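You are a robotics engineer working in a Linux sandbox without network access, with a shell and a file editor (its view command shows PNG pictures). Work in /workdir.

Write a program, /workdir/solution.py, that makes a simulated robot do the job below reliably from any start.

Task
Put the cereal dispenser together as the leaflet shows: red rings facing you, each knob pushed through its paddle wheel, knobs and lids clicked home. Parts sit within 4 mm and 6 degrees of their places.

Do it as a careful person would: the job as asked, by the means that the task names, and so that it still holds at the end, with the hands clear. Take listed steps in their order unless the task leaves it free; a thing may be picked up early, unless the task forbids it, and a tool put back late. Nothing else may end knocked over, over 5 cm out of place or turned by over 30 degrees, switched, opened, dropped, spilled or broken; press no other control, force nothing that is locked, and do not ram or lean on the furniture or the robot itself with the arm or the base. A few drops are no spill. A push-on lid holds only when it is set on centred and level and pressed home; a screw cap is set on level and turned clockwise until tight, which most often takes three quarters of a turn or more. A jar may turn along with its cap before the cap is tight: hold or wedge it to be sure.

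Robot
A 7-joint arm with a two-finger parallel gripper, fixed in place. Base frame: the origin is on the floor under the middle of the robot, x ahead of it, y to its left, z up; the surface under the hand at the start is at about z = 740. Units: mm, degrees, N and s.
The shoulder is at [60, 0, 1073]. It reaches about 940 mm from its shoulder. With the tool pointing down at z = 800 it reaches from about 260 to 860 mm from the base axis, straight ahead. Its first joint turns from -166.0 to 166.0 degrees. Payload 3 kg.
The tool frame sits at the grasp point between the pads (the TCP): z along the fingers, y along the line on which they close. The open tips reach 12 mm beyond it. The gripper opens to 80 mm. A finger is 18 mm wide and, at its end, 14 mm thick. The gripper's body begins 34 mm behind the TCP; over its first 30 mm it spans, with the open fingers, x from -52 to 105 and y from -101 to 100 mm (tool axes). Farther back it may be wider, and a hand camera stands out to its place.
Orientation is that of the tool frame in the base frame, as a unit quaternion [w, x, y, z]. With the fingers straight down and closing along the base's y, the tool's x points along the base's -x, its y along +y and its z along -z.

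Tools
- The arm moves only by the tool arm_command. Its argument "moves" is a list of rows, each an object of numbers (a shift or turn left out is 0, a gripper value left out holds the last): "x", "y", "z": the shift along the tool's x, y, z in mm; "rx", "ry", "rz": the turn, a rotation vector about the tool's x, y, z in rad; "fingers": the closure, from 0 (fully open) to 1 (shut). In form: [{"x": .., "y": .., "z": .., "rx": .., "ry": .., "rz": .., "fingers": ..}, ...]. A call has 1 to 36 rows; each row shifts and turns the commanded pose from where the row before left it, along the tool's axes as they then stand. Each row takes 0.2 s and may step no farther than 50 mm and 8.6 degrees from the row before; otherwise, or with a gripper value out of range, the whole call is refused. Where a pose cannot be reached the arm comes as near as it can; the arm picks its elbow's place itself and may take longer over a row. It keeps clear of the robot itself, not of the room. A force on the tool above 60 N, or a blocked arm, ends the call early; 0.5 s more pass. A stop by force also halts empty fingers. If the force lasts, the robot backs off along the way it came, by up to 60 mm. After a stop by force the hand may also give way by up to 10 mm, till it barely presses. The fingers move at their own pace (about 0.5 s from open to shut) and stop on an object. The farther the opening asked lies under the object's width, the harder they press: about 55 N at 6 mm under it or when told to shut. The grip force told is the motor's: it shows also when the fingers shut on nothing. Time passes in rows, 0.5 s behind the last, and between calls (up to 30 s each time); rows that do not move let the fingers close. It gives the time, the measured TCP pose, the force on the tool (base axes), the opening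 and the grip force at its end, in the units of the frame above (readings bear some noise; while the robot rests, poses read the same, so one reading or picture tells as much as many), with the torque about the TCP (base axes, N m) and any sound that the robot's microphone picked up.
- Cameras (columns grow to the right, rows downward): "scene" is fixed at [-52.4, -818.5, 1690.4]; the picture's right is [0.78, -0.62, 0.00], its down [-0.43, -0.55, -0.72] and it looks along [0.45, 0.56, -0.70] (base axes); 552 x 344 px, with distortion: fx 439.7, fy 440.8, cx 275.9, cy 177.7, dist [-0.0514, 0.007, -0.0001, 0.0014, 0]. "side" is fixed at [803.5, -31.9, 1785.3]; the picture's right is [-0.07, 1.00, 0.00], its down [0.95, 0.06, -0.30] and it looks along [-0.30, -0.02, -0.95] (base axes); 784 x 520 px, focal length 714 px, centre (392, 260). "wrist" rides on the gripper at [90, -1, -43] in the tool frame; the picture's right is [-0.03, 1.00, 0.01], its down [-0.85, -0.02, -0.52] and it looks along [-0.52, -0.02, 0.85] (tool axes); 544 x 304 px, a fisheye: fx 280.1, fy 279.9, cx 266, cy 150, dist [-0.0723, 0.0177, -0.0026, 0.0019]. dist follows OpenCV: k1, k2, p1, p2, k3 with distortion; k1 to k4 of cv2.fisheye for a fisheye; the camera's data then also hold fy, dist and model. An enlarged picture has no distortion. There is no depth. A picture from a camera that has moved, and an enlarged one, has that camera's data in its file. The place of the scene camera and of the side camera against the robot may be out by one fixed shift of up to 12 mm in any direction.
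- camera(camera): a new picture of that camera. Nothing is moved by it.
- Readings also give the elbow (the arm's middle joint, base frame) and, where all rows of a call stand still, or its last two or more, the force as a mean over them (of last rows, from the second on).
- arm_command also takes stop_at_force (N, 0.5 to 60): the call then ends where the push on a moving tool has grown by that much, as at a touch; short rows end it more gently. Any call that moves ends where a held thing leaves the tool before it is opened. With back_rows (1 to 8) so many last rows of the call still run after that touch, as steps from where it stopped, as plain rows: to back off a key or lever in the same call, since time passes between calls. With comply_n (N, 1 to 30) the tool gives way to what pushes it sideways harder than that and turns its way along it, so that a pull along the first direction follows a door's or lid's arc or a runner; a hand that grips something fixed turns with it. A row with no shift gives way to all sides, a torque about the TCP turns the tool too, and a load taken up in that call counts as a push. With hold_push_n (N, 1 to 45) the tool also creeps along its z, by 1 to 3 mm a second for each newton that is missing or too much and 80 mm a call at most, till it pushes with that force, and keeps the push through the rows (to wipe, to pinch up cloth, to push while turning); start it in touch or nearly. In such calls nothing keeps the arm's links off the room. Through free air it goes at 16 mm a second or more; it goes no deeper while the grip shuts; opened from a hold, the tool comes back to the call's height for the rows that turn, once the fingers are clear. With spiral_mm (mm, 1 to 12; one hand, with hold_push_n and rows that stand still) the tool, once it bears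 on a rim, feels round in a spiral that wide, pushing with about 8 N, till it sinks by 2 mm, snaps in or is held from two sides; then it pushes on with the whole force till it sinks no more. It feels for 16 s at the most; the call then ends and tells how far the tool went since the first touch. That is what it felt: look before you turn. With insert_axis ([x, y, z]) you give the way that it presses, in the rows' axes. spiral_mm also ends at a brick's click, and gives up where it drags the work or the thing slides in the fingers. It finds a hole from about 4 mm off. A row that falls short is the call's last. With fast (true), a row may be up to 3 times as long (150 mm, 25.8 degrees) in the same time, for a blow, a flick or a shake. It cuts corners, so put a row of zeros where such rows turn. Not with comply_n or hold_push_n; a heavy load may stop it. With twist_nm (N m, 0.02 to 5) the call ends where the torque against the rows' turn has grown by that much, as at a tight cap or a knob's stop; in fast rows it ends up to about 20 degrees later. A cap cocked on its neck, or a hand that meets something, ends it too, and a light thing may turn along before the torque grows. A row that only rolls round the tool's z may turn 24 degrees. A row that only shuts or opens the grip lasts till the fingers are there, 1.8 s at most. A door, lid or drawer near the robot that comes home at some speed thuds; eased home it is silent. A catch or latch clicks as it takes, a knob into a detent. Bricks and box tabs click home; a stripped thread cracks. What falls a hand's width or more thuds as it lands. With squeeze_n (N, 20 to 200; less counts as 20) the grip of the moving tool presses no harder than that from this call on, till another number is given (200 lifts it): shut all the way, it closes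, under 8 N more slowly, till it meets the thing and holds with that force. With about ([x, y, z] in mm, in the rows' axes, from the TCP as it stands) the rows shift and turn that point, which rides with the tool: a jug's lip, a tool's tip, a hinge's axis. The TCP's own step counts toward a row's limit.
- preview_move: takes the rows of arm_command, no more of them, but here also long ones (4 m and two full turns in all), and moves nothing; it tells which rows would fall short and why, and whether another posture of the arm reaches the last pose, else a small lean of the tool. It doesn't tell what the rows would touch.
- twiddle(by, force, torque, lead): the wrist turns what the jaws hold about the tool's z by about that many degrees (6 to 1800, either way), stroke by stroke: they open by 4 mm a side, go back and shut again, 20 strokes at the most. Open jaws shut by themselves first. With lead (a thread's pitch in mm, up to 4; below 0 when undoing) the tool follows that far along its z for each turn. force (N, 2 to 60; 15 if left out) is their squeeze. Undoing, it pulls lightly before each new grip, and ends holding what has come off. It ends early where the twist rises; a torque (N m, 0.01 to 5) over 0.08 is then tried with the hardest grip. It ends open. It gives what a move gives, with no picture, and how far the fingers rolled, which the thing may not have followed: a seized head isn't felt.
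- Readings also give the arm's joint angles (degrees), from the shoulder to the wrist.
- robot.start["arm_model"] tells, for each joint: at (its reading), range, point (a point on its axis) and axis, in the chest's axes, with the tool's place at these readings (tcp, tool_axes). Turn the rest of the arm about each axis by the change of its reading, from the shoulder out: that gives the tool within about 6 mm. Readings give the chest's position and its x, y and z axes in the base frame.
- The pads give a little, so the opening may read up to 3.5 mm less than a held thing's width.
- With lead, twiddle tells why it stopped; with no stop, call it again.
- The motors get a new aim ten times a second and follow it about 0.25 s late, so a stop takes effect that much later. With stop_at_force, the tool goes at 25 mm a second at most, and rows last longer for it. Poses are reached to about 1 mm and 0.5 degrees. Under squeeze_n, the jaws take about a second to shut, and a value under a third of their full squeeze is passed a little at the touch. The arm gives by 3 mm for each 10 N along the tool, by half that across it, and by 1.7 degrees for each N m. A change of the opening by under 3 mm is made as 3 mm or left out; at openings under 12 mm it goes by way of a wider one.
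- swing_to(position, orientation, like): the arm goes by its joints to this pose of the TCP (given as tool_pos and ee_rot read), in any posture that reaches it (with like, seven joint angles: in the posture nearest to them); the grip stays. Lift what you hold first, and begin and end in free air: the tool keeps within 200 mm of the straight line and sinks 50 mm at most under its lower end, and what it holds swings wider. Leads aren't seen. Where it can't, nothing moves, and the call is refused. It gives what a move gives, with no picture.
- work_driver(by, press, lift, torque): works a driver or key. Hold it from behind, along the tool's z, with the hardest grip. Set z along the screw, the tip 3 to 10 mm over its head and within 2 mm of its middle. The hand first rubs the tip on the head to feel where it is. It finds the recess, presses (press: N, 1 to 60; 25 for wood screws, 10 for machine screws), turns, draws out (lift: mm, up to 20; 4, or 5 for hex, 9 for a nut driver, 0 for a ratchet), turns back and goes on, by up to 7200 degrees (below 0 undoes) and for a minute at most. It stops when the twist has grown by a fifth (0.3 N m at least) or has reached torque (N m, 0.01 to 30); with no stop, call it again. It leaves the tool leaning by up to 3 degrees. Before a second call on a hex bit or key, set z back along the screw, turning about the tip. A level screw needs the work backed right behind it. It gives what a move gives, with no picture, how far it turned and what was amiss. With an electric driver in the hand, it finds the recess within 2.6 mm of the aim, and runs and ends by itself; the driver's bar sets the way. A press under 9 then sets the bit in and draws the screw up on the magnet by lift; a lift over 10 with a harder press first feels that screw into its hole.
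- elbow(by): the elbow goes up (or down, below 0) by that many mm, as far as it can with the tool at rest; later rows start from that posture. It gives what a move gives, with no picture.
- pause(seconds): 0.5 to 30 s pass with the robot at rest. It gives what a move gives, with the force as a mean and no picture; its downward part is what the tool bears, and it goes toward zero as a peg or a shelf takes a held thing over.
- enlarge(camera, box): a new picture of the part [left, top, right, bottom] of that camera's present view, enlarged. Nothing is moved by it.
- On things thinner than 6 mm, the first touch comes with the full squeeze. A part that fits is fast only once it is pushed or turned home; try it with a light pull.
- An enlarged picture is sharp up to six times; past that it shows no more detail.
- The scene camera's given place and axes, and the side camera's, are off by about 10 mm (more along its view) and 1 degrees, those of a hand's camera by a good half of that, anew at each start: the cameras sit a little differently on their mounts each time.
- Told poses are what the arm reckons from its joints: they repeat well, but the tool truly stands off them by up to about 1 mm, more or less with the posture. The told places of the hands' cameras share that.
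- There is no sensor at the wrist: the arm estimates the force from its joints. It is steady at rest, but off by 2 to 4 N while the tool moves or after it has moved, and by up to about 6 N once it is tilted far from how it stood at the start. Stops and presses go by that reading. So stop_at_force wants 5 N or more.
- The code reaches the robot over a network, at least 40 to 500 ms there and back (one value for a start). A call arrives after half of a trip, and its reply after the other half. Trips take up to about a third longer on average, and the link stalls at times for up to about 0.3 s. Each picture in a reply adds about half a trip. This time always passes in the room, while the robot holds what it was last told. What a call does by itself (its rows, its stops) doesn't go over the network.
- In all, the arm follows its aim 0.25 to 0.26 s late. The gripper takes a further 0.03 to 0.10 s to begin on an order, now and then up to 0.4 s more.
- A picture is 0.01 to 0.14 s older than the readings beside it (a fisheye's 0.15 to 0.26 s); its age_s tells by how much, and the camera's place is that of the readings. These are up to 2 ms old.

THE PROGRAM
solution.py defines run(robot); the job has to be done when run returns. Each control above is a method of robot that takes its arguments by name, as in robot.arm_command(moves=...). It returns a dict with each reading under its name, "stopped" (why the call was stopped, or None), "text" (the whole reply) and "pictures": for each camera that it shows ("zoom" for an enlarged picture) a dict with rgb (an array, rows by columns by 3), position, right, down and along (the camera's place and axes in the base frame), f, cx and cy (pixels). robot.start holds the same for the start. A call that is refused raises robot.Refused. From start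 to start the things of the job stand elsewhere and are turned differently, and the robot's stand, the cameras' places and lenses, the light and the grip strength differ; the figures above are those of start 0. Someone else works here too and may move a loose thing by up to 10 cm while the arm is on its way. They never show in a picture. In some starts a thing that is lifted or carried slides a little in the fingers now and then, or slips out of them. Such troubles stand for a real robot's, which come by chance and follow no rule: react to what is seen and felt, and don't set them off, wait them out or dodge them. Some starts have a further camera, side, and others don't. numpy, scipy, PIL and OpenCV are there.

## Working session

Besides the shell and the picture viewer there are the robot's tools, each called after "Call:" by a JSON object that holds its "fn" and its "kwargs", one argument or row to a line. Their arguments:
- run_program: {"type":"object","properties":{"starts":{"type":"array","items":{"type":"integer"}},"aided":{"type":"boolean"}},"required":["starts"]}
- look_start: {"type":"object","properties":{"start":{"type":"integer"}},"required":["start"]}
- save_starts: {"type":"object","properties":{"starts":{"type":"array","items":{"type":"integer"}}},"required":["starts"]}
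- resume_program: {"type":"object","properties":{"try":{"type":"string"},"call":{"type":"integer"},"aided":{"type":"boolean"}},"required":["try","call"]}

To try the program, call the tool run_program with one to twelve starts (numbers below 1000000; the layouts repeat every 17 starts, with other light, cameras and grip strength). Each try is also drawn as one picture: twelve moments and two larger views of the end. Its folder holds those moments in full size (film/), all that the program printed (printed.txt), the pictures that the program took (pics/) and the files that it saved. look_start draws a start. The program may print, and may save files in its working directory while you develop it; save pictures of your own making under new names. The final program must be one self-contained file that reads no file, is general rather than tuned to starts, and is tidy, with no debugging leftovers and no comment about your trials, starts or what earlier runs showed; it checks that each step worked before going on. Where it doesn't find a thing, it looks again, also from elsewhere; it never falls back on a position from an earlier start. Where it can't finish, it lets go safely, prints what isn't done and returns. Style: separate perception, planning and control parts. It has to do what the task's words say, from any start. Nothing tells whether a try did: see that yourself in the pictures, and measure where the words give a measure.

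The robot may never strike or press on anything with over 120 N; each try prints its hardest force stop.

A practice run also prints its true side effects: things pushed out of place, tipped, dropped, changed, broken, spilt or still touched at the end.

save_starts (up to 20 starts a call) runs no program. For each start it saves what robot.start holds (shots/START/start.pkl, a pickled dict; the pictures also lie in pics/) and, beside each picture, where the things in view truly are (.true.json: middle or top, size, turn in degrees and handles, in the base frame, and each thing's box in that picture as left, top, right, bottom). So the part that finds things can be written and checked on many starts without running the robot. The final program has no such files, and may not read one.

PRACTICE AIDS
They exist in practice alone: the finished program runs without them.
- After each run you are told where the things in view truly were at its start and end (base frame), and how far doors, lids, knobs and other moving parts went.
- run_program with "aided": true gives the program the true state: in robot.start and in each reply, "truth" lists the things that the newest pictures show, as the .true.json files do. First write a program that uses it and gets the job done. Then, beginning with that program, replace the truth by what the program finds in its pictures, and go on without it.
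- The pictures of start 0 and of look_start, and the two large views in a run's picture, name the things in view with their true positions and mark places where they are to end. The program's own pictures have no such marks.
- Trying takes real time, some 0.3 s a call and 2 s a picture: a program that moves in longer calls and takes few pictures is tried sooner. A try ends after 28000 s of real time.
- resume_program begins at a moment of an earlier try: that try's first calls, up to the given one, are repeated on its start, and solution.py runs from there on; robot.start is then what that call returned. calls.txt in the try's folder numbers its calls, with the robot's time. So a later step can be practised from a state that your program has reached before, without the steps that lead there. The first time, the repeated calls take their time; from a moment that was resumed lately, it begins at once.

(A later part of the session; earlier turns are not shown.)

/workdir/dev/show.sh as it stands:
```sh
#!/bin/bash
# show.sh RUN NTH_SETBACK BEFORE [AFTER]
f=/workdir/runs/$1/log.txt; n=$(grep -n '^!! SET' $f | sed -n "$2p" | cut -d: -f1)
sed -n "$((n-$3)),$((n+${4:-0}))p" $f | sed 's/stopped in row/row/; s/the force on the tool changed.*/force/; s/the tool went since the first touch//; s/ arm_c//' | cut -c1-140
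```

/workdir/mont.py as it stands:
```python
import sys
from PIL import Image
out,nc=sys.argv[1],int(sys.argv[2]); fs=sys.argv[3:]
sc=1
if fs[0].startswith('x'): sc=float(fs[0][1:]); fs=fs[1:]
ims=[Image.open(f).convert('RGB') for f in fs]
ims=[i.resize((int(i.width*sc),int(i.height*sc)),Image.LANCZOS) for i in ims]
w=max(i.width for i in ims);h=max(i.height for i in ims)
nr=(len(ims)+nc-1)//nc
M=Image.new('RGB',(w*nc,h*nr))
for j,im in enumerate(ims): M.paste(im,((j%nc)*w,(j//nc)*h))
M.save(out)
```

```bash
cd /workdir && wc -l runs/057_start155/log.txt && tail -70 runs/057_start155/log.txt | cut -c1-200
```

```text
550 runs/057_start155/log.txt
    o149 paddle wheel sup 0.20 [-0. -0.  0.  0.  0. -0.] at [ 627.9 -218.3  759.3] 105.0
   id paddle wheel False lie 0 lean 0 floor -9
  717 t1385 travel/swing swing  [322.8, 447.7, 1025.6] F [2.1, -0.7, 0.0] w 14.3 q3=36 
  720 t1390 travel/swing swing  [374.6, 346.9, 1025.8] F [2.2, -0.3, -0.8] w 14.3  
    o151 paddle wheel sup 0.19 [ 0. -0.  0.  0.  0. -0.] at [425.2 426.8 761.1] 105.1
   id paddle wheel False lie 0 lean 0 floor -7
  723 t1395 find_parts/survey arm_c  [374.6, 346.9, 1025.6] F [2.1, -0.1, -0.4] w 14.3  
  724 t1398 travel/swing swing  [592.2, 512.0, 1110.1] F [1.1, 0.2, 0.1] w 14.3  
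  727 t1402 travel/swing swing  [516.5, 512.5, 1087.9] F [0.6, -0.3, -0.2] w 14.3  
  728 t1404 look_at/travel arm_c stop12 [507.3, 550.2, 1087.7] F [1.4, -0.8, -0.7] w 14.3  
  731 t1407 look_at/travel arm_c  [515.9, 513.0, 1087.3] F [1.8, -0.8, 0.3] w 14.3  
  732 t1410 travel/swing swing  [324.4, 466.8, 1087.5] F [1.6, -0.9, -0.4] w 14.3  
  733 t1413 look_at/travel arm_c stop12 [310.6, 523.3, 1087.4] F [1.8, -1.6, -0.4] w 14.3  
  736 t1418 look_at/travel arm_c  [324.7, 467.1, 1087.8] F [1.4, -0.3, -0.4] w 14.3  
  737 t1420 travel/swing swing  [282.6, 212.0, 1073.9] F [1.9, -1.4, -2.0] w 14.3  
  740 t1425 travel/swing swing  [343.7, -101.7, 1062.1] F [3.2, 0.0, -2.0] w 14.3  
  743 t1429 travel/swing swing  [422.0, -111.6, 1087.4] F [2.5, -0.4, -2.0] w 14.3  
  746 t1448 travel/swing swing  [655.2, 260.0, 1025.9] F [1.5, -0.5, 0.1] w 14.3  
  749 t1453 travel/swing swing  [646.0, 142.6, 1026.1] F [2.1, -0.5, -1.4] w 14.3  
    o153 paddle wheel sup 0.14 [ 0. -0.  0.  0.  0.  0.] at [723.6 227.4 760.5] 7.5
   id paddle wheel False lie 0 lean 0 floor -8
  752 t1460 travel/swing swing  [313.0, 439.1, 1025.9] F [2.6, -1.4, -0.5] w 14.3  
  755 t1465 travel/swing swing  [365.6, 333.5, 1025.6] F [1.3, -0.4, -1.2] w 14.3  
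    o155 paddle wheel sup 0.17 [0. 0. 0. 0. 0. 0.] at [421.6 400.6 760.4] 103.6
   id paddle wheel False lie 0 lean 0 floor -8
  758 t1472 travel/swing swing  [639.6, 273.4, 1025.8] F [1.9, 0.2, -1.2] w 14.3  
  761 t1477 travel/swing swing  [633.1, 156.5, 1025.4] F [2.0, -1.4, -1.4] w 14.3  
    o157 paddle wheel sup 0.16 [-0. -0.  0.  0.  0. -0.] at [725.6 235.3 769.4] -1.2
   id paddle wheel False lie 0 lean 0 floor 1
  764 t1484 travel/swing swing  [598.2, -219.7, 1025.3] F [1.8, -0.9, 0.5] w 14.3  
  767 t1489 travel/swing swing  [513.0, -300.6, 1025.6] F [2.9, -0.2, -0.3] w 14.3  
    o159 paddle wheel sup 0.18 [ 0. -0.  0.  0.  0.  0.] at [ 632.3 -346.8  760.4] 14.8
   id paddle wheel False lie 0 lean 0 floor -8
  770 t1496 travel/swing swing  [619.2, 264.6, 1025.5] F [2.7, -1.0, -0.9] w 14.3  
  773 t1501 travel/swing swing  [614.7, 152.0, 1025.7] F [0.6, -1.0, -0.8] w 14.3  
    o161 paddle wheel sup 0.16 [0. 0. 0. 0. 0. 0.] at [724.2 224.2 759.7] 15.2
   id paddle wheel False lie 0 lean 0 floor -9
  776 t1505 find_parts/survey arm_c  [614.7, 152.2, 1025.7] F [0.6, -0.9, -0.8] w 14.3  
  777 t1508 travel/swing swing  [520.4, 490.2, 1087.6] F [1.2, -0.9, -0.9] w 14.3  
  780 t1512 travel/swing swing  [415.9, 442.5, 1087.7] F [2.6, -0.4, -1.6] w 14.3  
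  783 t1516 travel/swing swing  [300.4, 416.3, 1087.7] F [1.6, -0.4, -1.2] w 14.3  
  786 t1521 travel/swing swing  [295.3, 239.4, 1087.6] F [0.7, -0.8, -1.5] w 14.3  
  789 t1525 travel/swing swing  [362.3, 66.2, 1076.0] F [1.3, 0.0, -0.1] w 14.3  
  792 t1528 travel/swing swing  [421.7, 113.9, 1087.7] F [2.0, -1.3, -0.6] w 14.3  
  795 t1546 travel/swing swing  [585.3, -128.2, 1025.7] F [1.7, 0.3, -0.3] w 14.3  
  798 t1552 travel/swing swing  [510.2, -218.3, 1025.7] F [2.7, -0.8, -0.7] w 14.3  
    o163 paddle wheel sup 0.20 [ 0. -0.  0.  0.  0.  0.] at [ 628.  -218.   759.5] 106.2
   id paddle wheel False lie 0 lean 0 floor -9
  801 t1558 travel/swing swing  [630.1, -237.9, 1025.4] F [1.4, -0.5, 0.0] w 14.3  
  804 t1563 travel/swing swing  [544.1, -318.0, 1025.4] F [2.4, 0.1, -1.0] w 14.3  
    o165 paddle wheel sup 0.17 [-0.  0. -0.  0.  0. -0.] at [ 629.5 -345.5  769. ] 13.8
   id paddle wheel False lie 0 lean 0 floor 1
  807 t1571 travel/swing swing  [315.3, 436.8, 1025.3] F [-0.3, -0.7, -1.2] w 14.3  
  810 t1576 travel/swing swing  [366.0, 336.1, 1025.1] F [1.0, -0.1, -1.0] w 14.3  
    o167 paddle wheel sup 0.20 [ 0.  0.  0.  0.  0. -0.] at [425.9 426.3 760.1] 107.8
   id paddle wheel False lie 0 lean 0 floor -8
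  813 t1583 travel/swing swing  [638.4, -190.6, 1025.5] F [2.3, 0.1, -0.2] w 14.3  
  816 t1588 travel/swing swing  [557.5, -276.3, 1026.2] F [1.0, 0.2, 0.0] w 14.3  
    o169 paddle wheel sup 0.17 [-0.  0.  0.  0.  0. -0.] at [ 667.4 -258.4  759.2] 8.6
   id paddle wheel False lie 0 lean 0 floor -9
  819 t1595 travel/swing swing  [607.3, -223.6, 1025.9] F [1.8, -0.4, 0.4] w 14.3  
  822 t1600 travel/swing swing  [521.2, -304.5, 1025.5] F [1.7, 0.0, -0.8] w 14.3  
    o171 paddle wheel sup 0.21 [-0. -0.  0.  0.  0.  0.] at [ 628.3 -342.9  760.4] 12.8
   id paddle wheel False lie 0 lean 0 floor -8
!! SETBACK take_stock/find_parts not found: paddle wheel
  825 t1605 finish/empty_hand arm_c  [522.0, -304.6, 1025.5] F [1.5, 0.4, -0.6] w 59.7  
  826 t1606 empty_hand/back_off arm_c  [527.2, -305.7, 1065.7] F [1.7, -0.4, -0.4] w 59.7  
  827 t1608 finish/empty_hand arm_c  [527.2, -305.6, 1065.1] F [1.8, -0.4, -0.4] w 59.7  
  828 t1610 travel/swing swing  [379.7, 0.6, 1166.6] F [0.9, -0.4, -0.6] w 59.7  
cpu 250.21657117
```

```bash
cd /workdir && dev/show.sh 057_start155 2 42 40
```

```text
    o68 chute sup 0.87 [ 0.2 -0.2 -0.7 -0.   0.5 -0.1] at [516.4 302.1 837.9] 7.5
== paddle wheel -1
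  346 t654 fetch/pick  [517.7, 302.2, 976.8] F [0.4, -0.5, -0.1] w 80.1  
  347 t657 travel/swing swing  [409.6, 424.4, 915.7] F [1.2, 0.1, -0.2] w 80.1  
  348 t660 hover/travel stop12 [409.6, 424.6, 856.2] F [0.6, -0.2, 0.9] w 80.1  
    o69 paddle wheel sup 0.80 [-0.2  0.1 -0.   0.   0.   0. ] at [429.3 429.4 768.8] 13.6
  352 t665 fetch/pick  [409.8, 424.6, 855.3] F [0.3, -0.2, 0.9] w 59.0  
  353 t668 pick/creep stop8 [409.9, 424.5, 809.9] F [0.3, -0.1, 1.0] w 59.0  
    o70 paddle wheel sup 0.81 [-0.3  0.  -0.2  0.   0.  -0. ] at [428.9 429.4 768.6] 13.5
  356 t674 fetch/pick stop8 [410.0, 424.3, 768.8] F [-0.3, -0.3, 0.8] w 59.0  
  357 t676 fetch/pick  [410.1, 424.3, 769.0] F [-0.4, -0.3, 0.7] w 47.1  
  358 t677 pick/back_off  [409.8, 424.4, 814.5] F [0.9, -1.4, -0.3] w 47.1  
  359 t679 bring/travel  [409.9, 424.2, 934.3] F [1.0, 0.1, -0.4] w 47.1  
  360 t681 travel/swing swing  [512.9, 180.6, 984.0] F [0.1, -0.3, -1.3] w 47.1  
    o71 chute sup 0.80 [ 0.9 -0.7 -0.6  0.   0.  -0.2] at [532.9 182.7 838. ] 7.3
    o72 paddle wheel* sup 0.88 [ 0.4  0.  -0.2 -0.1 -0.2 -0.3] at [532.3 183.2 983.9] 8.0
    o73 paddle wheel* sup 0.86 [ 0.4  0.  -0.2  0.  -0.3 -0.4] at [532.3 183.3 983.9] 8.1
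  364 t686 lower/creep stop8 [513.8, 180.1, 983.8] F [0.2, -0.4, -1.3] w 47.1  
  365 t689 hold_at/creep stop8 [514.3, 180.4, 934.2] F [-0.1, -1.4, 0.2] w 47.1  
    o74 paddle wheel* sup 0.84 [ 0.1 -0.  -0.  -0.   0.2 -0. ] at [533.3 183.1 933.9] 7.5
    o75 paddle wheel* sup 0.85 [-0.2 -0.   0.2  0.   0.6 -0.1] at [533.6 183.2 933.6] 7.5
  368 t692 hold_at/creep stop8 [514.2, 180.4, 934.4] F [-0.1, -1.3, 0.1] w 47.1  
  369 t694 lower/set_in  [514.0, 180.3, 932.1] F [0.0, -1.0, 0.2] w 47.1  
  370 t696 lower/set_in stop12 comp3 [513.5, 180.5, 917.6] F [-3.0, -2.1, 7.5] w 47.1  
  371 t697 install/fit_wheel  [513.3, 180.5, 917.5] F [-1.5, -1.9, 5.7] w 47.1  
  372 t699 fit_wheel/release  [513.1, 180.4, 917.5] F [1.0, -0.9, 0.6] w 59.2  
  373 t700 fit_wheel/back_off  [513.2, 180.6, 956.0] F [0.0, -1.2, 0.1] w 59.2  
  374 t702 install/fit_wheel  [513.4, 180.6, 955.8] F [0.0, -1.5, -0.3] w 34.2  
  375 t703 hover/travel  [513.3, 180.6, 986.2] F [0.2, -0.3, -0.6] w 34.2  
  376 t706 travel/swing swing  [533.2, 182.6, 988.8] F [0.0, -0.9, 1.1] w 34.2  
  377 t708 hover/travel stop12 [533.4, 182.8, 966.6] F [-0.3, -0.9, 1.1] w 34.2  
  378 t712 install/fit_wheel stop8 [534.0, 183.4, 935.7] F [2.5, -0.8, 1.8] w 34.3  row 14: force
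  379 t713 install/back_off  [532.7, 182.0, 974.2] F [1.0, -0.9, 0.3] w 34.2  
  380 t715 travel/swing swing  [533.9, 183.1, 1020.8] F [1.6, -0.9, 0.0] w 34.2  
  381 t716 install  [534.1, 183.2, 1020.7] F [1.4, -0.5, 0.1] w 79.6  
    o76 paddle wheel sup 0.17 [-2.6  0.2  0.1  0.1 -1.2  1.8] at [530.4 182.6 888.5] 9.1
  384 t721 travel/swing swing  [515.8, 174.8, 1068.4] F [2.1, -0.9, -1.0] w 79.6  
    o77 paddle wheel sup 0.20 [ 2.1 -0.3  0.8  0.1  1.3  4.7] at [535.1 182.7 889.2] 12.0
  387 t726 travel/swing swing  [531.8, 164.2, 1068.1] F [0.2, -2.1, -0.5] w 79.6  
    o78 paddle wheel sup 0.10 [-3.4  0.6  4.1  0.  -0.4 -1.3] at [529.5 182.9 892.5] 6.0
  390 t732 travel/swing swing  [517.7, 193.5, 1067.8] F [0.8, -0.4, -0.1] w 79.6  
    o79 paddle wheel sup 0.15 [ 1.9  0.4  0.3  0.1  1.1 -0.7] at [534.7 183.4 888.7] 6.5
!! SETBACK install the paddle wheel is not in its place
  393 t735 empty_hand/back_off  [526.7, 185.1, 1106.4] F [1.4, -0.2, -0.3] w 79.6  
  394 t737 empty_hand  [526.5, 185.3, 1106.2] F [1.5, -0.4, -0.4] w 79.6  
  395 t738 take_stock/find_stand_again  [526.5, 185.3, 1106.2] F [1.7, -0.4, -0.2] w 79.6  
  396 t740 travel/swing swing  [382.9, 174.1, 1102.6] F [0.1, -0.5, 0.8] w 79.6  
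    o80 stand sup 0.52 [0.  0.3 0.  0.  0.  0. ] at [522.2 242.  736.3] 7.4
  400 t748 travel/swing swing  [444.4, 495.6, 1049.9] F [0.1, -0.7, -0.3] w 79.6  
  401 t750 look_at/travel stop12 [440.8, 514.1, 1049.9] F [0.5, -0.6, 0.2] w 79.6  
  404 t753 look_at/travel  [444.7, 495.8, 1049.7] F [1.3, 0.3, -0.1] w 79.6  
  405 t756 travel/swing swing  [482.9, 420.3, 1050.4] F [0.3, -1.2, 0.4] w 79.6  
    o82 hopper sup 0.66 [-0. -0.  0.  0.  0. -0.] at [528.1 498.3 736. ] 87.8
   id hopper True lie 0 lean 0 floor -0
  408 t763 travel/swing swing  [334.9, 469.8, 1183.9] F [0.5, -0.3, 0.8] w 79.6  
  409 t766 look_at/travel stop12 [318.7, 535.4, 1183.4] F [0.9, -1.2, 1.2] w 79.6  
  412 t770 look_at/travel  [334.8, 469.3, 1183.5] F [0.0, -0.9, 0.6] w 79.6  
  413 t772 travel/swing swing  [524.5, 515.2, 1049.2] F [0.1, -0.9, 0.4] w 79.6  
  414 t775 look_at/travel stop12 [516.2, 545.0, 1049.8] F [0.0, -0.9, 0.6] w 79.6  
    o84 hopper sup 0.72 [-0. -0.  0.  0.  0.  0.] at [554.5 625.9 736.3] 8.1
   id hopper True lie 0 lean 0 floor 0
  417 t779 look_at/travel  [523.8, 514.8, 1049.6] F [0.8, -0.2, -0.5] w 79.6  
  418 t782 travel/swing swing  [482.6, 216.3, 1081.1] F [0.8, -0.7, 0.6] w 79.6  
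  421 t787 travel/swing swing  [483.7, 147.2, 1081.5] F [0.9, -0.9, 0.3] w 79.6  
    o86 paddle wheel sup 0.28 [ 0.  0. -0. -0.  0. -0.] at [529.  185.1 901.4] 6.3
   id paddle wheel False lie 0 lean 20 floor 135
  424 t794 travel/swing swing  [323.6, 467.4, 1025.6] F [1.1, -0.3, 0.1] w 79.6  
  425 t797 look_at/travel stop12 [312.2, 517.9, 1025.6] F [1.2, -0.3, 0.5] w 79.6  
  428 t801 look_at/travel  [324.2, 467.5, 1025.2] F [0.0, -1.5, 1.2] w 79.6  
  429 t803 travel/swing swing  [372.0, 422.1, 1025.2] F [0.8, 0.1, 0.0] w 79.6  
    o88 paddle wheel sup 0.73 [-0. -0. -0.  0.  0. -0.] at [409.7 513.  768.7] 13.6
   id paddle wheel True lie 0 lean 0 floor 0
  432 t810 travel/swing swing  [500.2, 116.3, 1025.3] F [1.3, -1.0, 1.2] w 79.6  
  435 t815 travel/swing swing  [465.4, -4.1, 1025.5] F [0.8, -0.3, -0.6] w 79.6  
    o90 lid sup 0.69 [ 0.  0.  0.  0.  0. -0.] at [568.8  31.9 736.6] 88.8
   id lid True lie 0 lean 0 floor 0
  438 t822 travel/swing swing  [486.4, -43.0, 1025.4] F [2.0, 0.5, 0.2] w 79.6  
  441 t828 travel/swing swing  [415.2, -145.9, 1025.2] F [1.9, -0.5, -0.5] w 79.6  
    o92 lid sup 0.69 [ 0.  0.  0.  0.  0. -0.] at [ 524.  -145.2  736.2] 67.1
   id lid True lie 0 lean 0 floor -0
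  444 t835 travel/swing swing  [345.5, 36.1, 1025.0] F [2.0, -1.3, 0.3] w 79.6  
  447 t840 travel/swing swing  [358.3, -64.9, 1009.4] F [0.5, -0.5, -0.1] w 79.6  
    o94 wing knob sup 0.63 [-0.  0.  0.  0.  0. -0.] at [378.1 -64.8 746. ] 5.3
```

```bash
cd /workdir && cat src/l_handler.py
```

```text
class Handler:
    """Takes the hand along planned routes and handles parts, checking each move by sight and touch."""

    def __init__(self, arm, scene, vision, planner):
        self.arm, self.scene, self.vision, self.planner = arm, scene, vision, planner
        self.grip = None  # by which the held part was taken
        self.origin = None  # where it stood

    def go(self, target, pace=30.0, **options):
        """A straight move through free air."""
        if max(gap(self.arm.aim, target)) > 0.05:
            self.expect(self.arm.move(target, pace, **options), "the arm was stopped on its way")

    def creep(self, target):
        """A straight move close to the work, which a touch ends."""
        self.go(target, pace=5, stop_at_force=8)

    def back_off(self):
        """Lifts the held part, or draws the empty fingers back. A folded arm that meets its base leans away from it."""
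        arm = self.arm
        target = shift(z=HOVER) @ arm.aim if self.scene.held else arm.aim @ BACK
        arrived = arm.move(target, pace=15)
        if gap(arm.pose, target)[0] > 8 and arm.joints[3] > 160:
            pivot = upright(arm.aim[:3, 3], bearing(arm.aim[:3, 3]))
            arm.move(pivot @ turn("y", 25) @ inv(pivot) @ arm.aim, pace=4)
            arrived = arm.move(shift(z=HOVER) @ arm.aim, pace=15)
        self.expect(arrived, "the arm was stopped on its way")

    def swing(self, target, joints):
        """A move by the joints through free air; in short stages if the arm finds no way in one."""
        arm = self.arm
        try:
            self.expect(arm.swing(target, joints), "the arm was stopped on its way")
        except arm.robot.Refused:
            for stage in sweep(arm.joints, joints, 20)[1:]:
                with suppress(arm.robot.Refused):
                    self.expect(arm.swing(self.planner.kinematics.forward(stage)[0], stage), "the arm was stopped")
            self.go(target)

    def travel(self, target):
        """Goes up, across and down. Straight moves may wind the elbow aside, so the swing is checked from there."""
        arm, planner = self.arm, self.planner
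        for _ in range(12):
            first, before, after, last = planner.route(arm.aim, arm.joints, target, arm.opening)
            winds_on = abs(arm.joints[2]) > 20 and before[0] is not arm.aim
            if winds_on and (way := planner.unwinding(arm.aim, arm.joints, arm.opening)):
                self.swing(*way)
            else:
                self.go(first[0])
                self.go(before[0])
            if planner.can_swing(arm.joints, after[1], arm.opening, 16):
                break
        else:
            raise Setback("there is no free way for the arm")
        self.swing(*after)
        self.go(last[0], stop_at_force=12)
        self.go(target, stop_at_force=12)

    def hover(self, tool, height=HOVER):
        raised, _ = self.planner.above(tool, height)
        self.expect(raised is not None, "the arm does not reach there")
        self.travel(raised)

    def look_at(self, point, yaw=0.0, slant=24.0, height=SURVEY_HEIGHT):
        """Points the camera at a place, turned by yaw from looking outward. Tells whether it could."""
        view = self.planner.viewpoint(point, bearing(point) + yaw, slant, height)
        if view is not None:
            self.travel(view)
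        return view is not None

    def check_hold(self):
        scene, part = self.scene, self.scene.held
        if part and self.arm.opening < self.grip.width / 2:
            part.pose = self.arm.pose @ scene.in_hand
            scene.held = scene.in_hand = None
            scene.let_fall(part)
            raise Setback(f"the {part.kind.name} slipped out of the fingers")

    def expect(self, condition, otherwise):
        self.check_hold()
        if not condition:
            raise Setback(otherwise)

    def check_reach(self, tool, approach):
        """Asks the arm whether it gets down to the pose and up again. If not, that pose is not planned again."""
        if not self.arm.reaches([approach, tool, shift(z=HOVER) @ tool]):
            self.planner.barred.append(tool)
            raise OutOfReach("the arm does not reach there")

    def sight(self, part):
        seen = self.vision.track_held() if part is self.scene.held else self.vision.track(part, FINE)
        self.expect(seen, f"the {part.kind.name} is not where it was")

    def pick(self, part, grip):
        arm, scene = self.arm, self.scene
        self.planner.tried.append(part.pose @ grip.tool)
        arm.set_fingers(80)
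        self.hover(part.pose @ grip.tool @ BACK)
        self.sight(part)
        self.check_reach(part.pose @ grip.tool, part.pose @ grip.tool @ BACK)
        arm.set_fingers(grip.opening)
        self.creep(part.pose @ grip.tool @ BACK)
        self.sight(part)
        arm.move(part.pose @ grip.tool, pace=3, stop_at_force=8)
        short = step_between(arm.pose, part.pose @ grip.tool)[:3]
        self.grip, self.origin, arm.clicked = grip, part.pose, False
        least, most = max(grip.width / 2, 0.96 * grip.width - 3.5), 1.04 * grip.width + 1.6
        if not (norm(short) < 4 and arm.set_fingers(0) and least < arm.opening < most):
            raise Setback(f"the fingers missed the {part.kind.name}")
        scene.held, scene.in_hand = part, pose(short * (1, 0, 1)) @ inv(grip.tool)
        self.back_off()

    def poke(self, part, stroke):
        """Takes the fingers through a stroke against the part, unless they meet something firm."""
        arm, before = self.arm, part.pose
        self.planner.tried.append(stroke.tools[0])
        arm.set_fingers(80)
        self.hover(stroke.tools[0] @ BACK)
        self.sight(part)
        tools = [part.pose @ inv(before) @ tool for tool in stroke.tools]
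        self.check_reach(tools[0], tools[0] @ BACK)
        arm.set_fingers(stroke.opening)
        self.creep(tools[0] @ BACK)
        all(arm.move(tool, pace=2.5, stop_at_force=18) for tool in tools)
        if stroke.drag is not None:
            arm.move(pose(stroke.drag) @ arm.aim, pace=3, hold_push_n=7)
        part.pose = stroke.outcome
        self.back_off()

    def bring(self, side, turned):
        """Carries the held part over its seat and looks at the part that takes it. Gives the pose of the seat."""
        scene, part = self.scene, self.scene.held
        host, tool = scene.host(part.kind, side), scene.seat(part.kind, side) @ turned @ inv(scene.in_hand)
        self.travel(self.planner.view_past_load(host, tool, self.arm.opening))
        self.sight(host)
        self.sight(part)
        return scene.seat(part.kind, side) @ turned

    def hold_at(self, place):
        """Takes the held part to that pose, and makes sure by sight that it is there."""
        scene = self.scene
        self.creep(place @ inv(scene.in_hand))
        self.sight(scene.held)
        self.creep(place @ inv(scene.in_hand))

    def lower(self, goal, depth):
        """Lines the held part up over a seat of that depth and sets it in; anew if it catches on the rim."""
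        arm, scene = self.arm, self.scene
        height = (arm.aim @ scene.in_hand)[2, 3] - goal[2, 3]
        self.creep(shift(z=max(height, depth + 25)) @ goal @ inv(scene.in_hand))
        for _ in range(3):
            self.hold_at(shift(z=depth + 8) @ goal)
            lined_up = arm.aim
            if self.set_in(goal, 3.5):
                return
            self.go(shift(z=lined_up[2, 3] - arm.aim[2, 3]) @ arm.aim, pace=5)
        raise Setback(f"the {scene.held.kind.name} does not go into its seat")

    def set_in(self, goal, tolerance):
        """Takes the held part down to its seat, giving way to the rim. Tells whether it got there.

        If it stops short, it feels for the seat, and then looks whether the part went in or gave in the fingers.
        """
        arm, scene, kind, tool = self.arm, self.scene, self.scene.held.kind, goal @ inv(self.scene.in_hand)
        lag = 0.6 * (arm.aim[:2, 3] - arm.pose[:2, 3])  # the share of the arm's error that lasts through a move
        self.go(shift(*lag, -2) @ arm.aim)
        arm.move(shift(*lag, 0 if self.grip.drop else -2.5) @ tool, pace=3, stop_at_force=12, comply_n=3)
        self.check_hold()
        if arm.pose[2, 3] < tool[2, 3] + tolerance:
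            return True
        arm.feel_in(-UP, 12)
        self.check_hold()
        self.vision.track_held()
        heights = (scene.bulk(kind, arm.pose @ scene.in_hand) - scene.bulk(kind, goal))[:, 2]
        return arm.clicked or heights.mean() < tolerance and heights.max() < tolerance + 2

    def slide_in(self, direction, depth):
        """Pushes the held part that far along the direction, too lightly to shift the work. Tells whether it went."""
        arm, end = self.arm, self.arm.aim[:3, 3] @ direction + depth
        for _ in range(2):
            arm.move(pose((end - arm.pose[:3, 3] @ direction) * direction) @ arm.aim, pace=2, stop_at_force=6)
            self.check_hold()
            if arm.pose[:3, 3] @ direction > end - 6:
                return True
        return False

    def press_home(self, direction, forces):
        """Pushes the held part along the direction, harder each time, until it clicks."""
        arm = self.arm
        for force in forces:
            if not arm.clicked:
                arm.move(pose((3 + 0.45 * (force + arm.force @ direction)) * direction) @ arm.aim, pace=2,
                         stop_at_force=max(6, force + arm.force @ direction))
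                self.check_hold()
        arm.move(arm.pose, pace=4)

    def tap_home(self, direction):
        """Pushes briskly, so that work which slides under a slow push is backed by its own mass."""
        arm = self.arm
        for run_up, beyond in ((12, 5), (20, 8), (25, 10)):
            if not arm.clicked:
                touching = arm.aim
                self.go(pose(-run_up * direction) @ touching, pace=4)
                arm.move(pose(beyond * direction) @ touching, pace=45)
                self.check_hold()
                arm.move(arm.pose, pace=4)

    def release(self):
        scene = self.scene
        scene.held.pose = self.arm.pose @ scene.in_hand
        scene.held = scene.in_hand = None
        self.arm.set_fingers(self.grip.opening)

    def put_down(self, goal):
        """Sets the held part on the table. A hand that is still over that place goes straight down."""
        arm, scene, part, planned = self.arm, self.scene, self.scene.held, goal @ self.grip.tool
        self.planner.tried.append(planned)
        if max(gap(arm.aim, shift(z=arm.aim[2, 3] - planned[2, 3]) @ planned)) > 5:
            self.hover(planned, 60)
        if goal is not self.origin:
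            self.check_reach(planned, shift(z=30) @ planned)
        self.vision.track_held()
        tool = goal @ inv(scene.in_hand)
        self.creep(shift(z=30) @ tool)
        arm.move(shift(z=-6) @ tool, pace=3, stop_at_force=8 + max(0, -arm.force[2]))
        self.check_hold()
        self.release()
        part.pose = goal
        self.back_off()

    def set_down_here(self):
        """Lowers the held part onto whatever is under it, and lets go."""
        arm = self.arm
        arm.move(shift(z=self.scene.table - arm.aim[2, 3]) @ arm.aim, pace=5, stop_at_force=8 + max(0, -arm.force[2]))
        self.release()
        self.back_off()

    def empty_hand(self):
        """Puts back what the hand holds, and takes it up from the work."""
        if not self.scene.held and self.grip and self.arm.opening < self.grip.opening - 3:
            self.arm.set_fingers(self.grip.opening)
        with suppress(Setback):
            self.back_off()
        if self.scene.held:
            self.put_down(self.origin)
        raised, _ = self.planner.above(self.arm.aim, max(0, self.scene.table + 260 - self.arm.aim[2, 3]))
        if raised is not None:
            self.arm.move(raised, pace=15)
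```

```bash
cd /workdir && cat src/m_job.py
```

```text
# ======================================================================================================
# The job
# ======================================================================================================

PATIENCE = 7  # setbacks at one step after which the job is given up


class Job:
    def __init__(self, robot):
        self.arm, self.scene = Arm(robot), Scene()
        self.vision = Vision(robot, self.arm, self.scene)
        self.planner = Planner(robot.start, self.scene, self.vision)
        self.handler = Handler(self.arm, self.scene, self.vision, self.planner)
        self.troubles = Setback, robot.Refused
        self.stand = None

    # ------------------------------------------------------------------------------------------ finding

    def survey(self, spots, yaw=0.0):
        """Whole pictures of these spots on the table."""
        self.arm.set_fingers(14)
        return [self.vision.snap() for x, y in spots if self.handler.look_at(np.array([x, y, self.scene.table]), yaw)]

    def survey_along_wall(self):
        """Whole pictures from close to the wall, from where a pale part beside it shows against the table."""
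        wall = self.scene.wall
        spots = carry(wall, [(inv(wall)[0, 3] + ahead, -150, 0) for ahead in (520, 700, 880)])
        return [self.vision.snap() for spot in spots if self.handler.look_at(spot, heading(wall) - bearing(spot))]

    def find_stand(self):
        for reach in (520, 640, 420):
            pictures = self.survey([(reach, y) for y in (-180, 60, 300)])
            of_fingers = [self.vision.snap_fingers()]
            self.arm.set_fingers(60)
            of_fingers.append(self.vision.snap_fingers())
            self.arm.set_fingers(80)
            stand = Part(STAND, plan_matches(self.vision.views(pictures), STAND, STAND.lies[0], self.scene, 1)[0][1], 0)
            for yaw, slant, height in ((-55, 40, 290), (0, 42, 330), (75, 30, 320), (170, 22, 350)):
                if self.handler.look_at(carry(stand.pose, (0, 0, 58)), yaw, slant, height):
                    pictures.append(self.vision.snap_part(stand))
            if self.vision.calibrate(stand, pictures, of_fingers):
                self.stand = stand
                self.scene.parts.append(stand)
                self.scene.bound([carry(stand.pose, circle(450, 0))])
                return
        raise Setback("the stand was not found")

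    def find_stand_again(self):
        self.arm.set_fingers(80)
        if not any(self.handler.look_at(self.scene.middle(self.stand), yaw, 35) and self.vision.track_stand(self.stand)
                   for yaw in (0, 50, -50)):
            raise Setback("the stand was not found")

    def find_parts(self):
        """Looks for the loose parts where they were last, then searches the table until none is missing."""
        scene = self.scene
        known = [part for part in scene.parts if part.side is None]
        scene.parts = [part for part in scene.parts if part.side is not None]
        last_seen = [part.pose[:2, 3] for part in known if not self.adopt(replace(part))]
        spots = np.array([(150, 380), (0, 320), (-170, 300), (-170, 0), (-170, -260), (0, -240)])
        for yaw, wider in ((0, 1.0), (30, 1.3), (-30, 0.7)):
            if not scene.missing():
                break
            pictures = self.survey([*last_seen, *self.stand.pose[:2, 3] + wider * spots], yaw)
            if len(scene.parts) == 1:
                scene.wall = table_end(self.vision.views(pictures), self.stand.pose[:3, 3])
            elif HOPPER in scene.missing():
                pictures += self.survey_along_wall()
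            for kind in sorted(scene.missing(), key=lambda kind: -np.ptp(kind.bulk[:, 2])):
                for part in self.vision.candidates(kind, pictures, fallen=bool(known or yaw))[:5]:
                    self.adopt(part)
        scene.note_layout()
        if scene.missing():
            raise Setback("not found: " + ", ".join(kind.name for kind in scene.missing()))

    def adopt(self, part):
        """Adds a thing to the known parts if a closer look shows that it is a missing one. Tells whether it did."""
        scene = self.scene
        wanted = part.kind in scene.missing() and scene.may_hold(part.kind, scene.middle(part))
        if wanted and self.confirm(part) and scene.may_hold(part.kind, scene.middle(part)):
            scene.parts.append(part)
        return part in scene.parts

    def confirm(self, part, again=True):
        """Looks at a loose part from two sides, and round a standing chute until its ring shows.

        If the part turns out to lie well off the middle of the pictures, they are taken again.
        """
        middle, top = self.scene.middle(part), self.scene.top(part) - self.scene.table
        looks = (self.vision.snap_part(part, 1.3) for yaw in (-55, 15, 100, -125, 170)
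                 if self.handler.look_at(middle, yaw, 30, max(340, top + 220)))
        pictures = list(islice(looks, 2))
        if not (pictures and self.vision.identify(part, pictures)):
            return False
        if again and norm(self.scene.middle(part) - middle) > 30:
            return self.confirm(part, again=False)
        if part.kind is CHUTE and lean(part.pose) < 45:
            return self.vision.face_ring(part, chain(pictures, looks))
        return True

    # ------------------------------------------------------------------------------------------ the steps

    def turn_stand(self):
        """Turns the stand's front toward the robot, above its neighbours and clear of what is behind it."""
        handler, stand = self.handler, self.stand
        plan = self.planner.plan_fitting([stand], stand.pose @ turn("z", 180))
        handler.expect(plan, "the stand cannot be reached")
        handler.pick(stand, plan[1])
        aloft = handler.origin @ shift(110, 0, 60)
        for yaw in (0, 180):
            handler.travel(aloft @ turn("z", yaw) @ inv(self.scene.in_hand))
        handler.put_down(handler.origin @ turn("z", 180))
        self.find_stand_again()

    def fit_tray(self, side, turned):
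        """Sets the tray between the rails, half way in, and slides it home with the open fingers."""
        arm, handler, scene, stand = self.arm, self.handler, self.scene, self.stand
        handler.travel(stand.pose @ shift(-130, 0, 150) @ turned @ handler.grip.tool)
        handler.sight(stand)
        goal = scene.seat(TRAY, side) @ shift(-50 * scene.scale) @ turned
        back = pose(-70 * stand.pose[:3, 0])
        handler.creep(shift(z=34) @ back @ goal @ inv(scene.in_hand))
        handler.creep(shift(z=34) @ goal @ inv(scene.in_hand))
        handler.expect(handler.set_in(goal, 7), "the crumb tray does not go between the rails")
        handler.release()
        handler.go(shift(z=30) @ pose(-15 * stand.pose[:3, 0]) @ arm.aim)
        arm.set_fingers(80)
        pusher = stand.pose @ hand((-64 * scene.scale - 11, 0, 16 * scene.scale + 18), 0, 20)
        handler.go(shift(z=25) @ back @ pusher)
        handler.creep(back @ pusher)
        arm.move(pose(2 * stand.pose[:3, 0]) @ pusher, pace=4, stop_at_force=7)
        handler.go(pose(-30 * stand.pose[:3, 0] + 20 * UP) @ pusher)

    def fit_chute(self, side, turned):
        self.handler.lower(self.handler.bring(side, turned), 20)
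        self.handler.release()

    def fit_wheel(self, side, turned):
        """A wheel that is let go high up may wedge, so it is evened down with a finger on each end."""
        arm, handler, scene = self.arm, self.handler, self.scene
        drop = handler.grip.drop
        handler.lower(shift(z=drop) @ handler.bring(side, turned), 37 - drop)
        handler.go(shift(z=1) @ arm.aim)
        handler.release()
        if drop > 10:
            handler.back_off()
            arm.set_fingers(32 * scene.scale)
            pusher = scene.seat(WHEEL, side) @ hand((0, 0, 22.5 * scene.scale + 9), 90)
            handler.hover(pusher)
            arm.move(pusher, pace=3, stop_at_force=8)

    def fit_knob(self, side, turned):
        """The height of the tip is the least certain, so a knob that does not go in is tried higher and lower."""
        arm, handler, scene = self.arm, self.handler, self.scene
        goal = handler.bring(side, turned)
        ahead, length = goal[:3, 0], 50.4 * scene.scale
        handler.go(goal @ shift(-length - 20, 0, 45) @ inv(scene.in_hand))
        for rise in (0.5, 3, -2):
            handler.hold_at(goal @ shift(-length - 12, 0, rise))
            outside = arm.aim
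            if went_in := handler.slide_in(ahead, length + 12):
                handler.press_home(ahead, [11])
                handler.tap_home(ahead)
            if arm.clicked:
                handler.release()
                return
            handler.go(pose((outside[:3, 3] - arm.aim[:3, 3]) @ ahead * ahead) @ arm.aim, pace=4)
            handler.expect(not went_in, "the knob does not click home")
        raise Setback("the knob does not go through its wheel")

    def fit_hopper(self, side, turned):
        self.handler.lower(self.handler.bring(side, turned), 8)
        self.handler.release()

    def fit_lid(self, side, turned):
        handler = self.handler
        handler.lower(shift(z=2) @ handler.bring(side, turned), 7)
        handler.press_home(-UP, (20, 35, 50))
        handler.expect(self.arm.clicked, "the lid does not click home")
        handler.release()

    def rearrange(self, part, seat):
        """Turns a fallen part over, or moves it or a neighbour aside. Tells whether there was a way to."""
        handler, planner = self.handler, self.planner
        on_handle = part.kind is LID and lean(part.pose) > 90
        if not on_handle and (move := planner.plan_making_room(part, seat)):
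            (part, grip, turned), spot = move
            handler.pick(part, grip)
            handler.put_down(spot @ turned)
        elif stroke := on_handle and planner.plan_tipping(part) or planner.plan_dragging(part):
            handler.poke(part, stroke)
        else:
            return False
        self.arm.set_fingers(80)
        handler.expect(self.confirm(part), f"the {part.kind.name} is not where it was put")
        return True

    def fetch(self, kind, seat):
        """Takes up a part for that seat, and gives how it will be turned there. What is out of reach is sought anew."""
        loose = self.scene.of_kind(kind, [None])
        for _ in range(10):
            with suppress(OutOfReach):
                if plan := self.planner.plan_fitting(loose, seat):
                    self.handler.pick(*plan[:2])
                    return plan[2]
                if not any(self.rearrange(part, seat) for part in loose):
                    break
        self.scene.parts = [part for part in self.scene.parts if part not in loose]
        raise Setback(f"the {kind.name} cannot be reached")

    def sits(self, part):
        """Looks from up to three sides whether a part is in its seat."""
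        middle, height = self.scene.middle(part), self.scene.top(part) - self.scene.table + 220
        return any(self.handler.look_at(middle, yaw, 20, height) and self.vision.is_seated(part)
                   for yaw in (0, 60, -60))

    def install(self, kind, side):
        handler, scene = self.handler, self.scene
        clicks = kind in (KNOB, LID)
        for part, spin in product(scene.of_kind(kind, [None]), kind.spins[:1] if kind is CHUTE else kind.spins):
            if not clicks and max(gap(part.pose @ spin, scene.seat(kind, side))) < 3:
                part.pose, part.side = scene.seat(kind, side), side
                return
        turned = self.fetch(kind, scene.seat(kind, side) @ shift(-50 * (kind is TRAY)))
        part = scene.held
        {TRAY: self.fit_tray, CHUTE: self.fit_chute, WHEEL: self.fit_wheel, KNOB: self.fit_knob,
         HOPPER: self.fit_hopper, LID: self.fit_lid}[kind](side, turned)
        part.pose, part.side = scene.seat(kind, side), side
        handler.back_off()
        handler.hover(self.arm.aim)
        self.arm.set_fingers(80)
        if not (clicks or self.vision.is_seated(part) or self.sits(part)):
            part.side = None
            raise Setback(f"the {kind.name} is not in its place")

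    # ------------------------------------------------------------------------------------------ the whole

    def still_to_do(self):
        sides = {STAND: [0], TRAY: [0], KNOB: [1, -1], LID: [1, -1]}
        return [(kind, side) for kind in KINDS for side in sides.get(kind, [-1, 1])
                if not self.scene.of_kind(kind, [side])]

    def take_stock(self):
        """Finds the stand and the parts. A hopper that is no longer on its chute counts as loose again."""
        self.find_stand_again() if self.stand else self.find_stand()
        for hopper in self.scene.of_kind(HOPPER, [-1, 1]):
            if not self.scene.of_kind(LID, [hopper.side]) and not self.sits(hopper):
                hopper.side = None
        self.find_parts()

    def assemble(self):
        """Takes the leaflet's steps. After a setback it empties the hand, looks at everything again and goes on."""
        setbacks = Counter()
        while self.still_to_do() and max(setbacks.values(), default=0) < PATIENCE:
            try:
                if setbacks:
                    self.handler.empty_hand()
                self.take_stock()
                if self.stand.pose[:2, 0] @ self.stand.pose[:2, 3] < 0:
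                    self.turn_stand()
                for kind, side in self.still_to_do():
                    self.install(kind, side)
            except self.troubles as trouble:
                print(f"Setback: {trouble}.")
                setbacks[len(self.still_to_do())] += 1

    def finish(self):
        """Lets go, takes the hand clear of the work, and tells what is not done."""
        with suppress(*self.troubles):
            self.handler.empty_hand()
        with suppress(*self.troubles):
            if self.scene.held:
                self.handler.set_down_here()
            self.handler.travel(hand((380, 0, self.scene.table + 430)))
        left = [kind.name + ("", " (left)", " (right)")[side] for kind, side in self.still_to_do()]
        print("Not done: " + ", ".join(left) + "." if left else "The dispenser is put together.")


def run(robot):
    job = Job(robot)
    try:
        job.assemble()
    finally:
        job.finish()
```

```bash
cd /workdir && python3 mont.py /tmp/m.png 4 x0.6 runs/057_start155/o0{74,75,76,77,78,79,86}.jpg 2>&1 | tail -1; ls runs/057_start155 | head -8; ls runs/057_start155/o08* ; cat src/g_vision.py
```

```text
calls.txt
film
film.png
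fits.pkl
log.txt
o000.jpg
o001.jpg
o002.jpg
runs/057_start155/o080.jpg
runs/057_start155/o081.jpg
runs/057_start155/o082.jpg
runs/057_start155/o083.jpg
runs/057_start155/o084.jpg
runs/057_start155/o085.jpg
runs/057_start155/o086.jpg
runs/057_start155/o087.jpg
runs/057_start155/o088.jpg
runs/057_start155/o089.jpg
# How far a fit may move a part: along x, y, z and about x, y, z.
ROUGH = (6, 6, 0, 0, 0, 6)
LEANING = (5, 5, 6, 7, 7, 5)
FINE = (2, 2, 0.7, 0, 0, 2)
SEATED = (2, 2, 3, 2, 2, 2)
GRIPPED = (3, 0.6, 3, 0.7, 4, 0.7)  # in the tool's frame: a part slides and swivels between the pads
TWIRLED = (3, 0.6, 3, 2, 4, 6)  # a lid also spins about its round handle


class Vision:
    """Takes pictures with the wrist camera and lays the parts' shapes on them."""

    def __init__(self, robot, arm, scene):
        self.robot, self.arm, self.scene = robot, arm, scene
        self.whole = Picture(robot.start["pictures"]["wrist"])
        self.told_mount = inv(arm.pose) @ self.whole.told
        self.mount = self.told_mount  # the camera's pose in the tool's frame

    def snap(self, points=None, mask_fingers=True):
        """A whole picture, or one that is enlarged about some points."""
        self.arm.rest()
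        if points is None:
            picture = Picture(self.robot.camera(camera="wrist")["pictures"]["wrist"])
        else:
            box = self.whole.box_about(carry(inv(self.arm.pose @ self.mount), points))
            picture = Picture(self.robot.enlarge(camera="wrist", box=box)["pictures"]["zoom"], self.whole)
        picture.tool = picture.told @ inv(self.told_mount)
        picture.fingers = finger_places(self.arm.opening)
        for place in picture.fingers if mask_fingers else []:
            picture.cover(FINGER_BULK, inv(self.mount) @ place)
        return picture

    def snap_part(self, part, wider=1.0):
        self.arm.rest()
        if self.scene.held:
            self.scene.held.pose = self.arm.pose @ self.scene.in_hand
        middle = self.scene.middle(part)
        return self.snap(middle + wider * (self.scene.bulk(part.kind, part.pose) - middle))

    def snap_fingers(self):
        tips = [carry(self.arm.pose @ place, FINGER.triangles[:, 0]) for place in finger_places(self.arm.opening)]
        return self.snap(np.concatenate(tips), mask_fingers=False)

    def views(self, pictures):
        return [(picture, picture.tool @ self.mount) for picture in pictures]

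    def calibrate(self, stand, pictures, of_fingers):
        """Finds the camera's place on the hand together with the stand's pose, its front, and the kit's size."""
        def improve(state, pictures, of_fingers, share):
            _, place, scale, mount = state

            def of_stand(tool, values):
                return inv(tool @ mount @ nudge(values[5:])) @ place @ upright(values[:3], values[3]) @ np.diag(
                    [scale + values[4]] * 3 + [1])

            def of_finger(finger, values):
                return inv(mount @ nudge(values[5:])) @ finger

            sights = [Sight(picture, STAND.shape, partial(of_stand, picture.tool), []) for picture in pictures]
            sights += [Sight(picture, FINGER, partial(of_finger, finger), [])
                       for picture in of_fingers for finger in picture.fingers]
            values, support = fit(sights, share * np.array([6, 6, 5, 2, 0.04, 4, 4, 5, 0.5, 0.5, 0.5]))
            return support, place @ upright(values[:3], values[3]), scale + values[4], mount @ nudge(values[5:])

        close = [picture for picture in pictures if picture.whole]
        states = [(0, stand.pose @ turn("z", yaw), self.scene.scale, self.mount) for yaw in (0, 180)]
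        for _ in range(3):
            states = [improve(state, close, [], 1.0) for state in states]
        state = max(states, key=itemgetter(0))
        for fingers in ([], of_fingers):
            state = improve(state, pictures, fingers, 0.4)
        if state[0] > STAND.clear:
            _, stand.pose, self.scene.scale, self.mount = state
            self.scene.table = stand.pose[2, 3]
        return state[0] > STAND.clear

    def measure(self, part, pictures, spread, frame=None):
        """The support and the pose of the best fit near the part's pose; the spread is meant in the frame."""
        frame = pose(self.scene.middle(part)) if frame is None else frame

        def place(seen_frame, member, values):
            return seen_frame @ nudge(values) @ self.scene.sized(inv(frame) @ member.pose)

        sights = [Sight(picture, member.kind.shape, partial(place, inv(camera) @ frame, member),
                        self.scene.in_the_way(member, camera))
                  for (picture, camera), member in product(self.views(pictures), self.scene.group(part))]
        values, support = fit(sights, spread)
        return support, frame @ nudge(values) @ inv(frame) @ part.pose

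    def track(self, part, spread):
        """Looks at a part and corrects its pose. Tells whether it is there."""
        support, found = self.measure(part, [self.snap_part(part)], spread)
        seen = support > part.kind.clear * (1 if part.kind.tint else 0.7)  # a mirror's edges fade in some views
        if seen:
            self.scene.move(part, found)
        return seen

    def share_in_view(self, part, place, pictures):
        """How much of the part's outline, at that pose, the best of the pictures shows."""
        return max(Sight(picture, part.kind.shape, None, self.scene.in_the_way(part, camera)).share_in_view(
            self.scene.sized(inv(camera) @ place)) for picture, camera in self.views(pictures))

    def track_held(self):
        """Looks how the held part sits in the fingers, between which it may have slid. Tells whether it saw that."""
        def merit(fitted):
            """A fit counts for less if it rests on fewer edges, or is shifted across the pads, which leave no play."""
            support, place = fitted
            across = abs((inv(picture.tool) @ place @ inv(scene.in_hand))[1, 3])
            lost = in_view / max(self.share_in_view(part, place, [picture]), 0.01)
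            return support / max(1, lost / 1.15) - 0.25 * max(0, across - 0.7)

        scene, part = self.scene, self.scene.held
        picture, fits, spread = self.snap_part(part), [], TWIRLED if part.kind is LID else GRIPPED
        in_view = self.share_in_view(part, part.pose, [picture])
        support, found = self.measure(part, [picture], np.multiply(GRIPPED, (0.3, 1, 0.3, 1, 0.2, 1)), picture.tool)
        for slide, swivel in product((0, 5, 10, 15), (0, -9, 9)):
            part.pose = shift(z=-slide) @ picture.tool @ turn("y", swivel) @ scene.in_hand
            fits.append(self.measure(part, [picture], spread, picture.tool))
        part.pose = max(fits, key=merit)[1]
        slid = self.measure(part, [picture], spread, picture.tool)
        sunk = picture.tool[2, 3] - (slid[1] @ inv(found) @ picture.tool)[2, 3] > 2
        if merit(slid) > merit((support, found)) + (0.08 if sunk else 0.22) or support <= part.kind.clear:
            support, found = slid
        if support > part.kind.clear:
            scene.in_hand = inv(picture.tool) @ found
        part.pose = picture.tool @ scene.in_hand
        return support > part.kind.clear

    def track_stand(self, stand):
        """Finds the stand again, with what is fitted to it, even if it was pushed aside. Tells whether it did."""
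        whole, before, fits = self.snap(), stand.pose, []
        for _, place in [(0, before), *plan_matches(self.views([whole]), STAND, STAND.lies[0], self.scene, 3)]:
            yaw = heading(before) + wrap(heading(place) - heading(before), 180)
            place = upright((*place[:2, 3], self.scene.table), yaw)
            for _ in range(2):
                self.scene.move(stand, place)
                support, place = self.measure(stand, [whole], ROUGH)
            fits.append((support - min(0.06, sum(gap(before, place)) / 200), place))
        self.scene.move(stand, max(fits, key=itemgetter(0))[1])
        if self.track(stand, (2, 2, 0, 0, 0, 1)):
            return True
        self.scene.move(stand, before)
        return False

    def is_seated(self, part):
        """Looks whether the part sits where it is meant to. Its distance from the camera is the least certain."""
        picture = self.snap_part(part)
        support, found = self.measure(part, [picture], SEATED)
        middle = self.scene.middle(part)
        offset = carry(found @ inv(part.pose), middle) - middle
        view = unit(middle - (picture.tool @ self.mount)[:3, 3])
        distance, angle = norm(offset - 0.5 * (offset @ view) * view), gap(found, part.pose)[1]
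        return support > part.kind.clear and distance < 3.5 and angle < 4.5

    def candidates(self, kind, pictures, fallen):
        """Things on the table that may be parts of that kind, as laid out or also fallen; the likeliest first."""
        scene, rated, distinct = self.scene, [], []
        for weight, place in guesses(self.views(pictures), kind, scene, fallen):
            support, place = self.measure(Part(kind, place), pictures, ROUGH)
            rated.append((weight * support * scene.can_be(Part(kind, place)), Part(kind, place)))
        for _, part in sorted(rated, key=itemgetter(0), reverse=True):
            middle = scene.middle(part)
            if scene.may_hold(kind, middle) and all(norm(middle - scene.middle(other)) > 20 for other in distinct):
                distinct.append(part)
        return distinct

    def identify(self, part, pictures):
        """Finds how a loose part lies, level or leaning on something. Tells whether it is such a part at all."""
        scene, kind, views, fits = self.scene, part.kind, self.views(pictures), []
        matches = outline_matches(views, kind, kind.lies, scene, scene.middle(part))[:4]
        if scene.middle(part)[2] > scene.table + 100:  # on the dispenser it may lie across a rim
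            matches += [shift(z=15) @ part.pose @ turn("y", tilt) for tilt in (0, 20, -20)]
        for guess, doubt in [(part.pose, 0.04), *((match, 0) for match in matches)]:
            part.pose = guess
            for spread, handicap in ((ROUGH, doubt), (FINE, doubt), (LEANING, 0.1), (LEANING, 0.1)):
                support, part.pose = self.measure(part, pictures, spread)
                possible = (scene.can_be(part) and self.share_in_view(part, part.pose, pictures) > 0.25
                            and not self.lacks_handle(part, views))
                fits.append((support * possible - handicap, part.pose))
        support, part.pose = max(fits, key=itemgetter(0))
        return support > kind.clear and (not kind.tint or any(
            picture.stands_out(kind.shape, scene.sized(inv(camera) @ part.pose), kind.tint) > 0.17
            for picture, camera in views))

    def lacks_handle(self, part, views):
        """Whether the pose has a lid's shiny handle on top although no view shows it there."""
        spots = carry(self.scene.sized(part.pose), [circle(6, 34), circle(34, 14)])
        tones = (np.median(picture.tones(picture.project(carry(inv(camera), spots)), 0.7) @ BRIGHT, axis=1)
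                 for picture, camera in views)
        return part.kind is LID and lean(part.pose) < 90 and all(handle - plate < 0.22 for handle, plate in tones)

    def face_ring(self, chute, pictures):
        """Turns the chute's frame so that its front is the side with the red ring, or the only side not seen bare."""
        possible = {0, 90, 180, 270}
        for picture, yaw in ((picture, yaw) for picture in pictures for yaw in range(0, 360, 90)):
            face = inv(picture.tool @ self.mount) @ self.scene.sized(chute.pose @ turn("z", yaw)) @ RING
            points = carry(face, [circle(8, 0), circle(8, 0) + (-17, 17, 0)])
            if unit(face[:3, 2]) @ unit(face[:3, 3]) < -0.12 and picture.shows(points).all():
                ring, wall = np.median(picture.tones(picture.project(points), 0.7) @ RED, axis=1)
                if ring - wall > 0.2:
                    possible = {yaw}
                    break
                possible.discard(yaw)
        if len(possible) == 1:
            chute.pose = chute.pose @ turn("z", *possible)
        return len(possible) == 1
```

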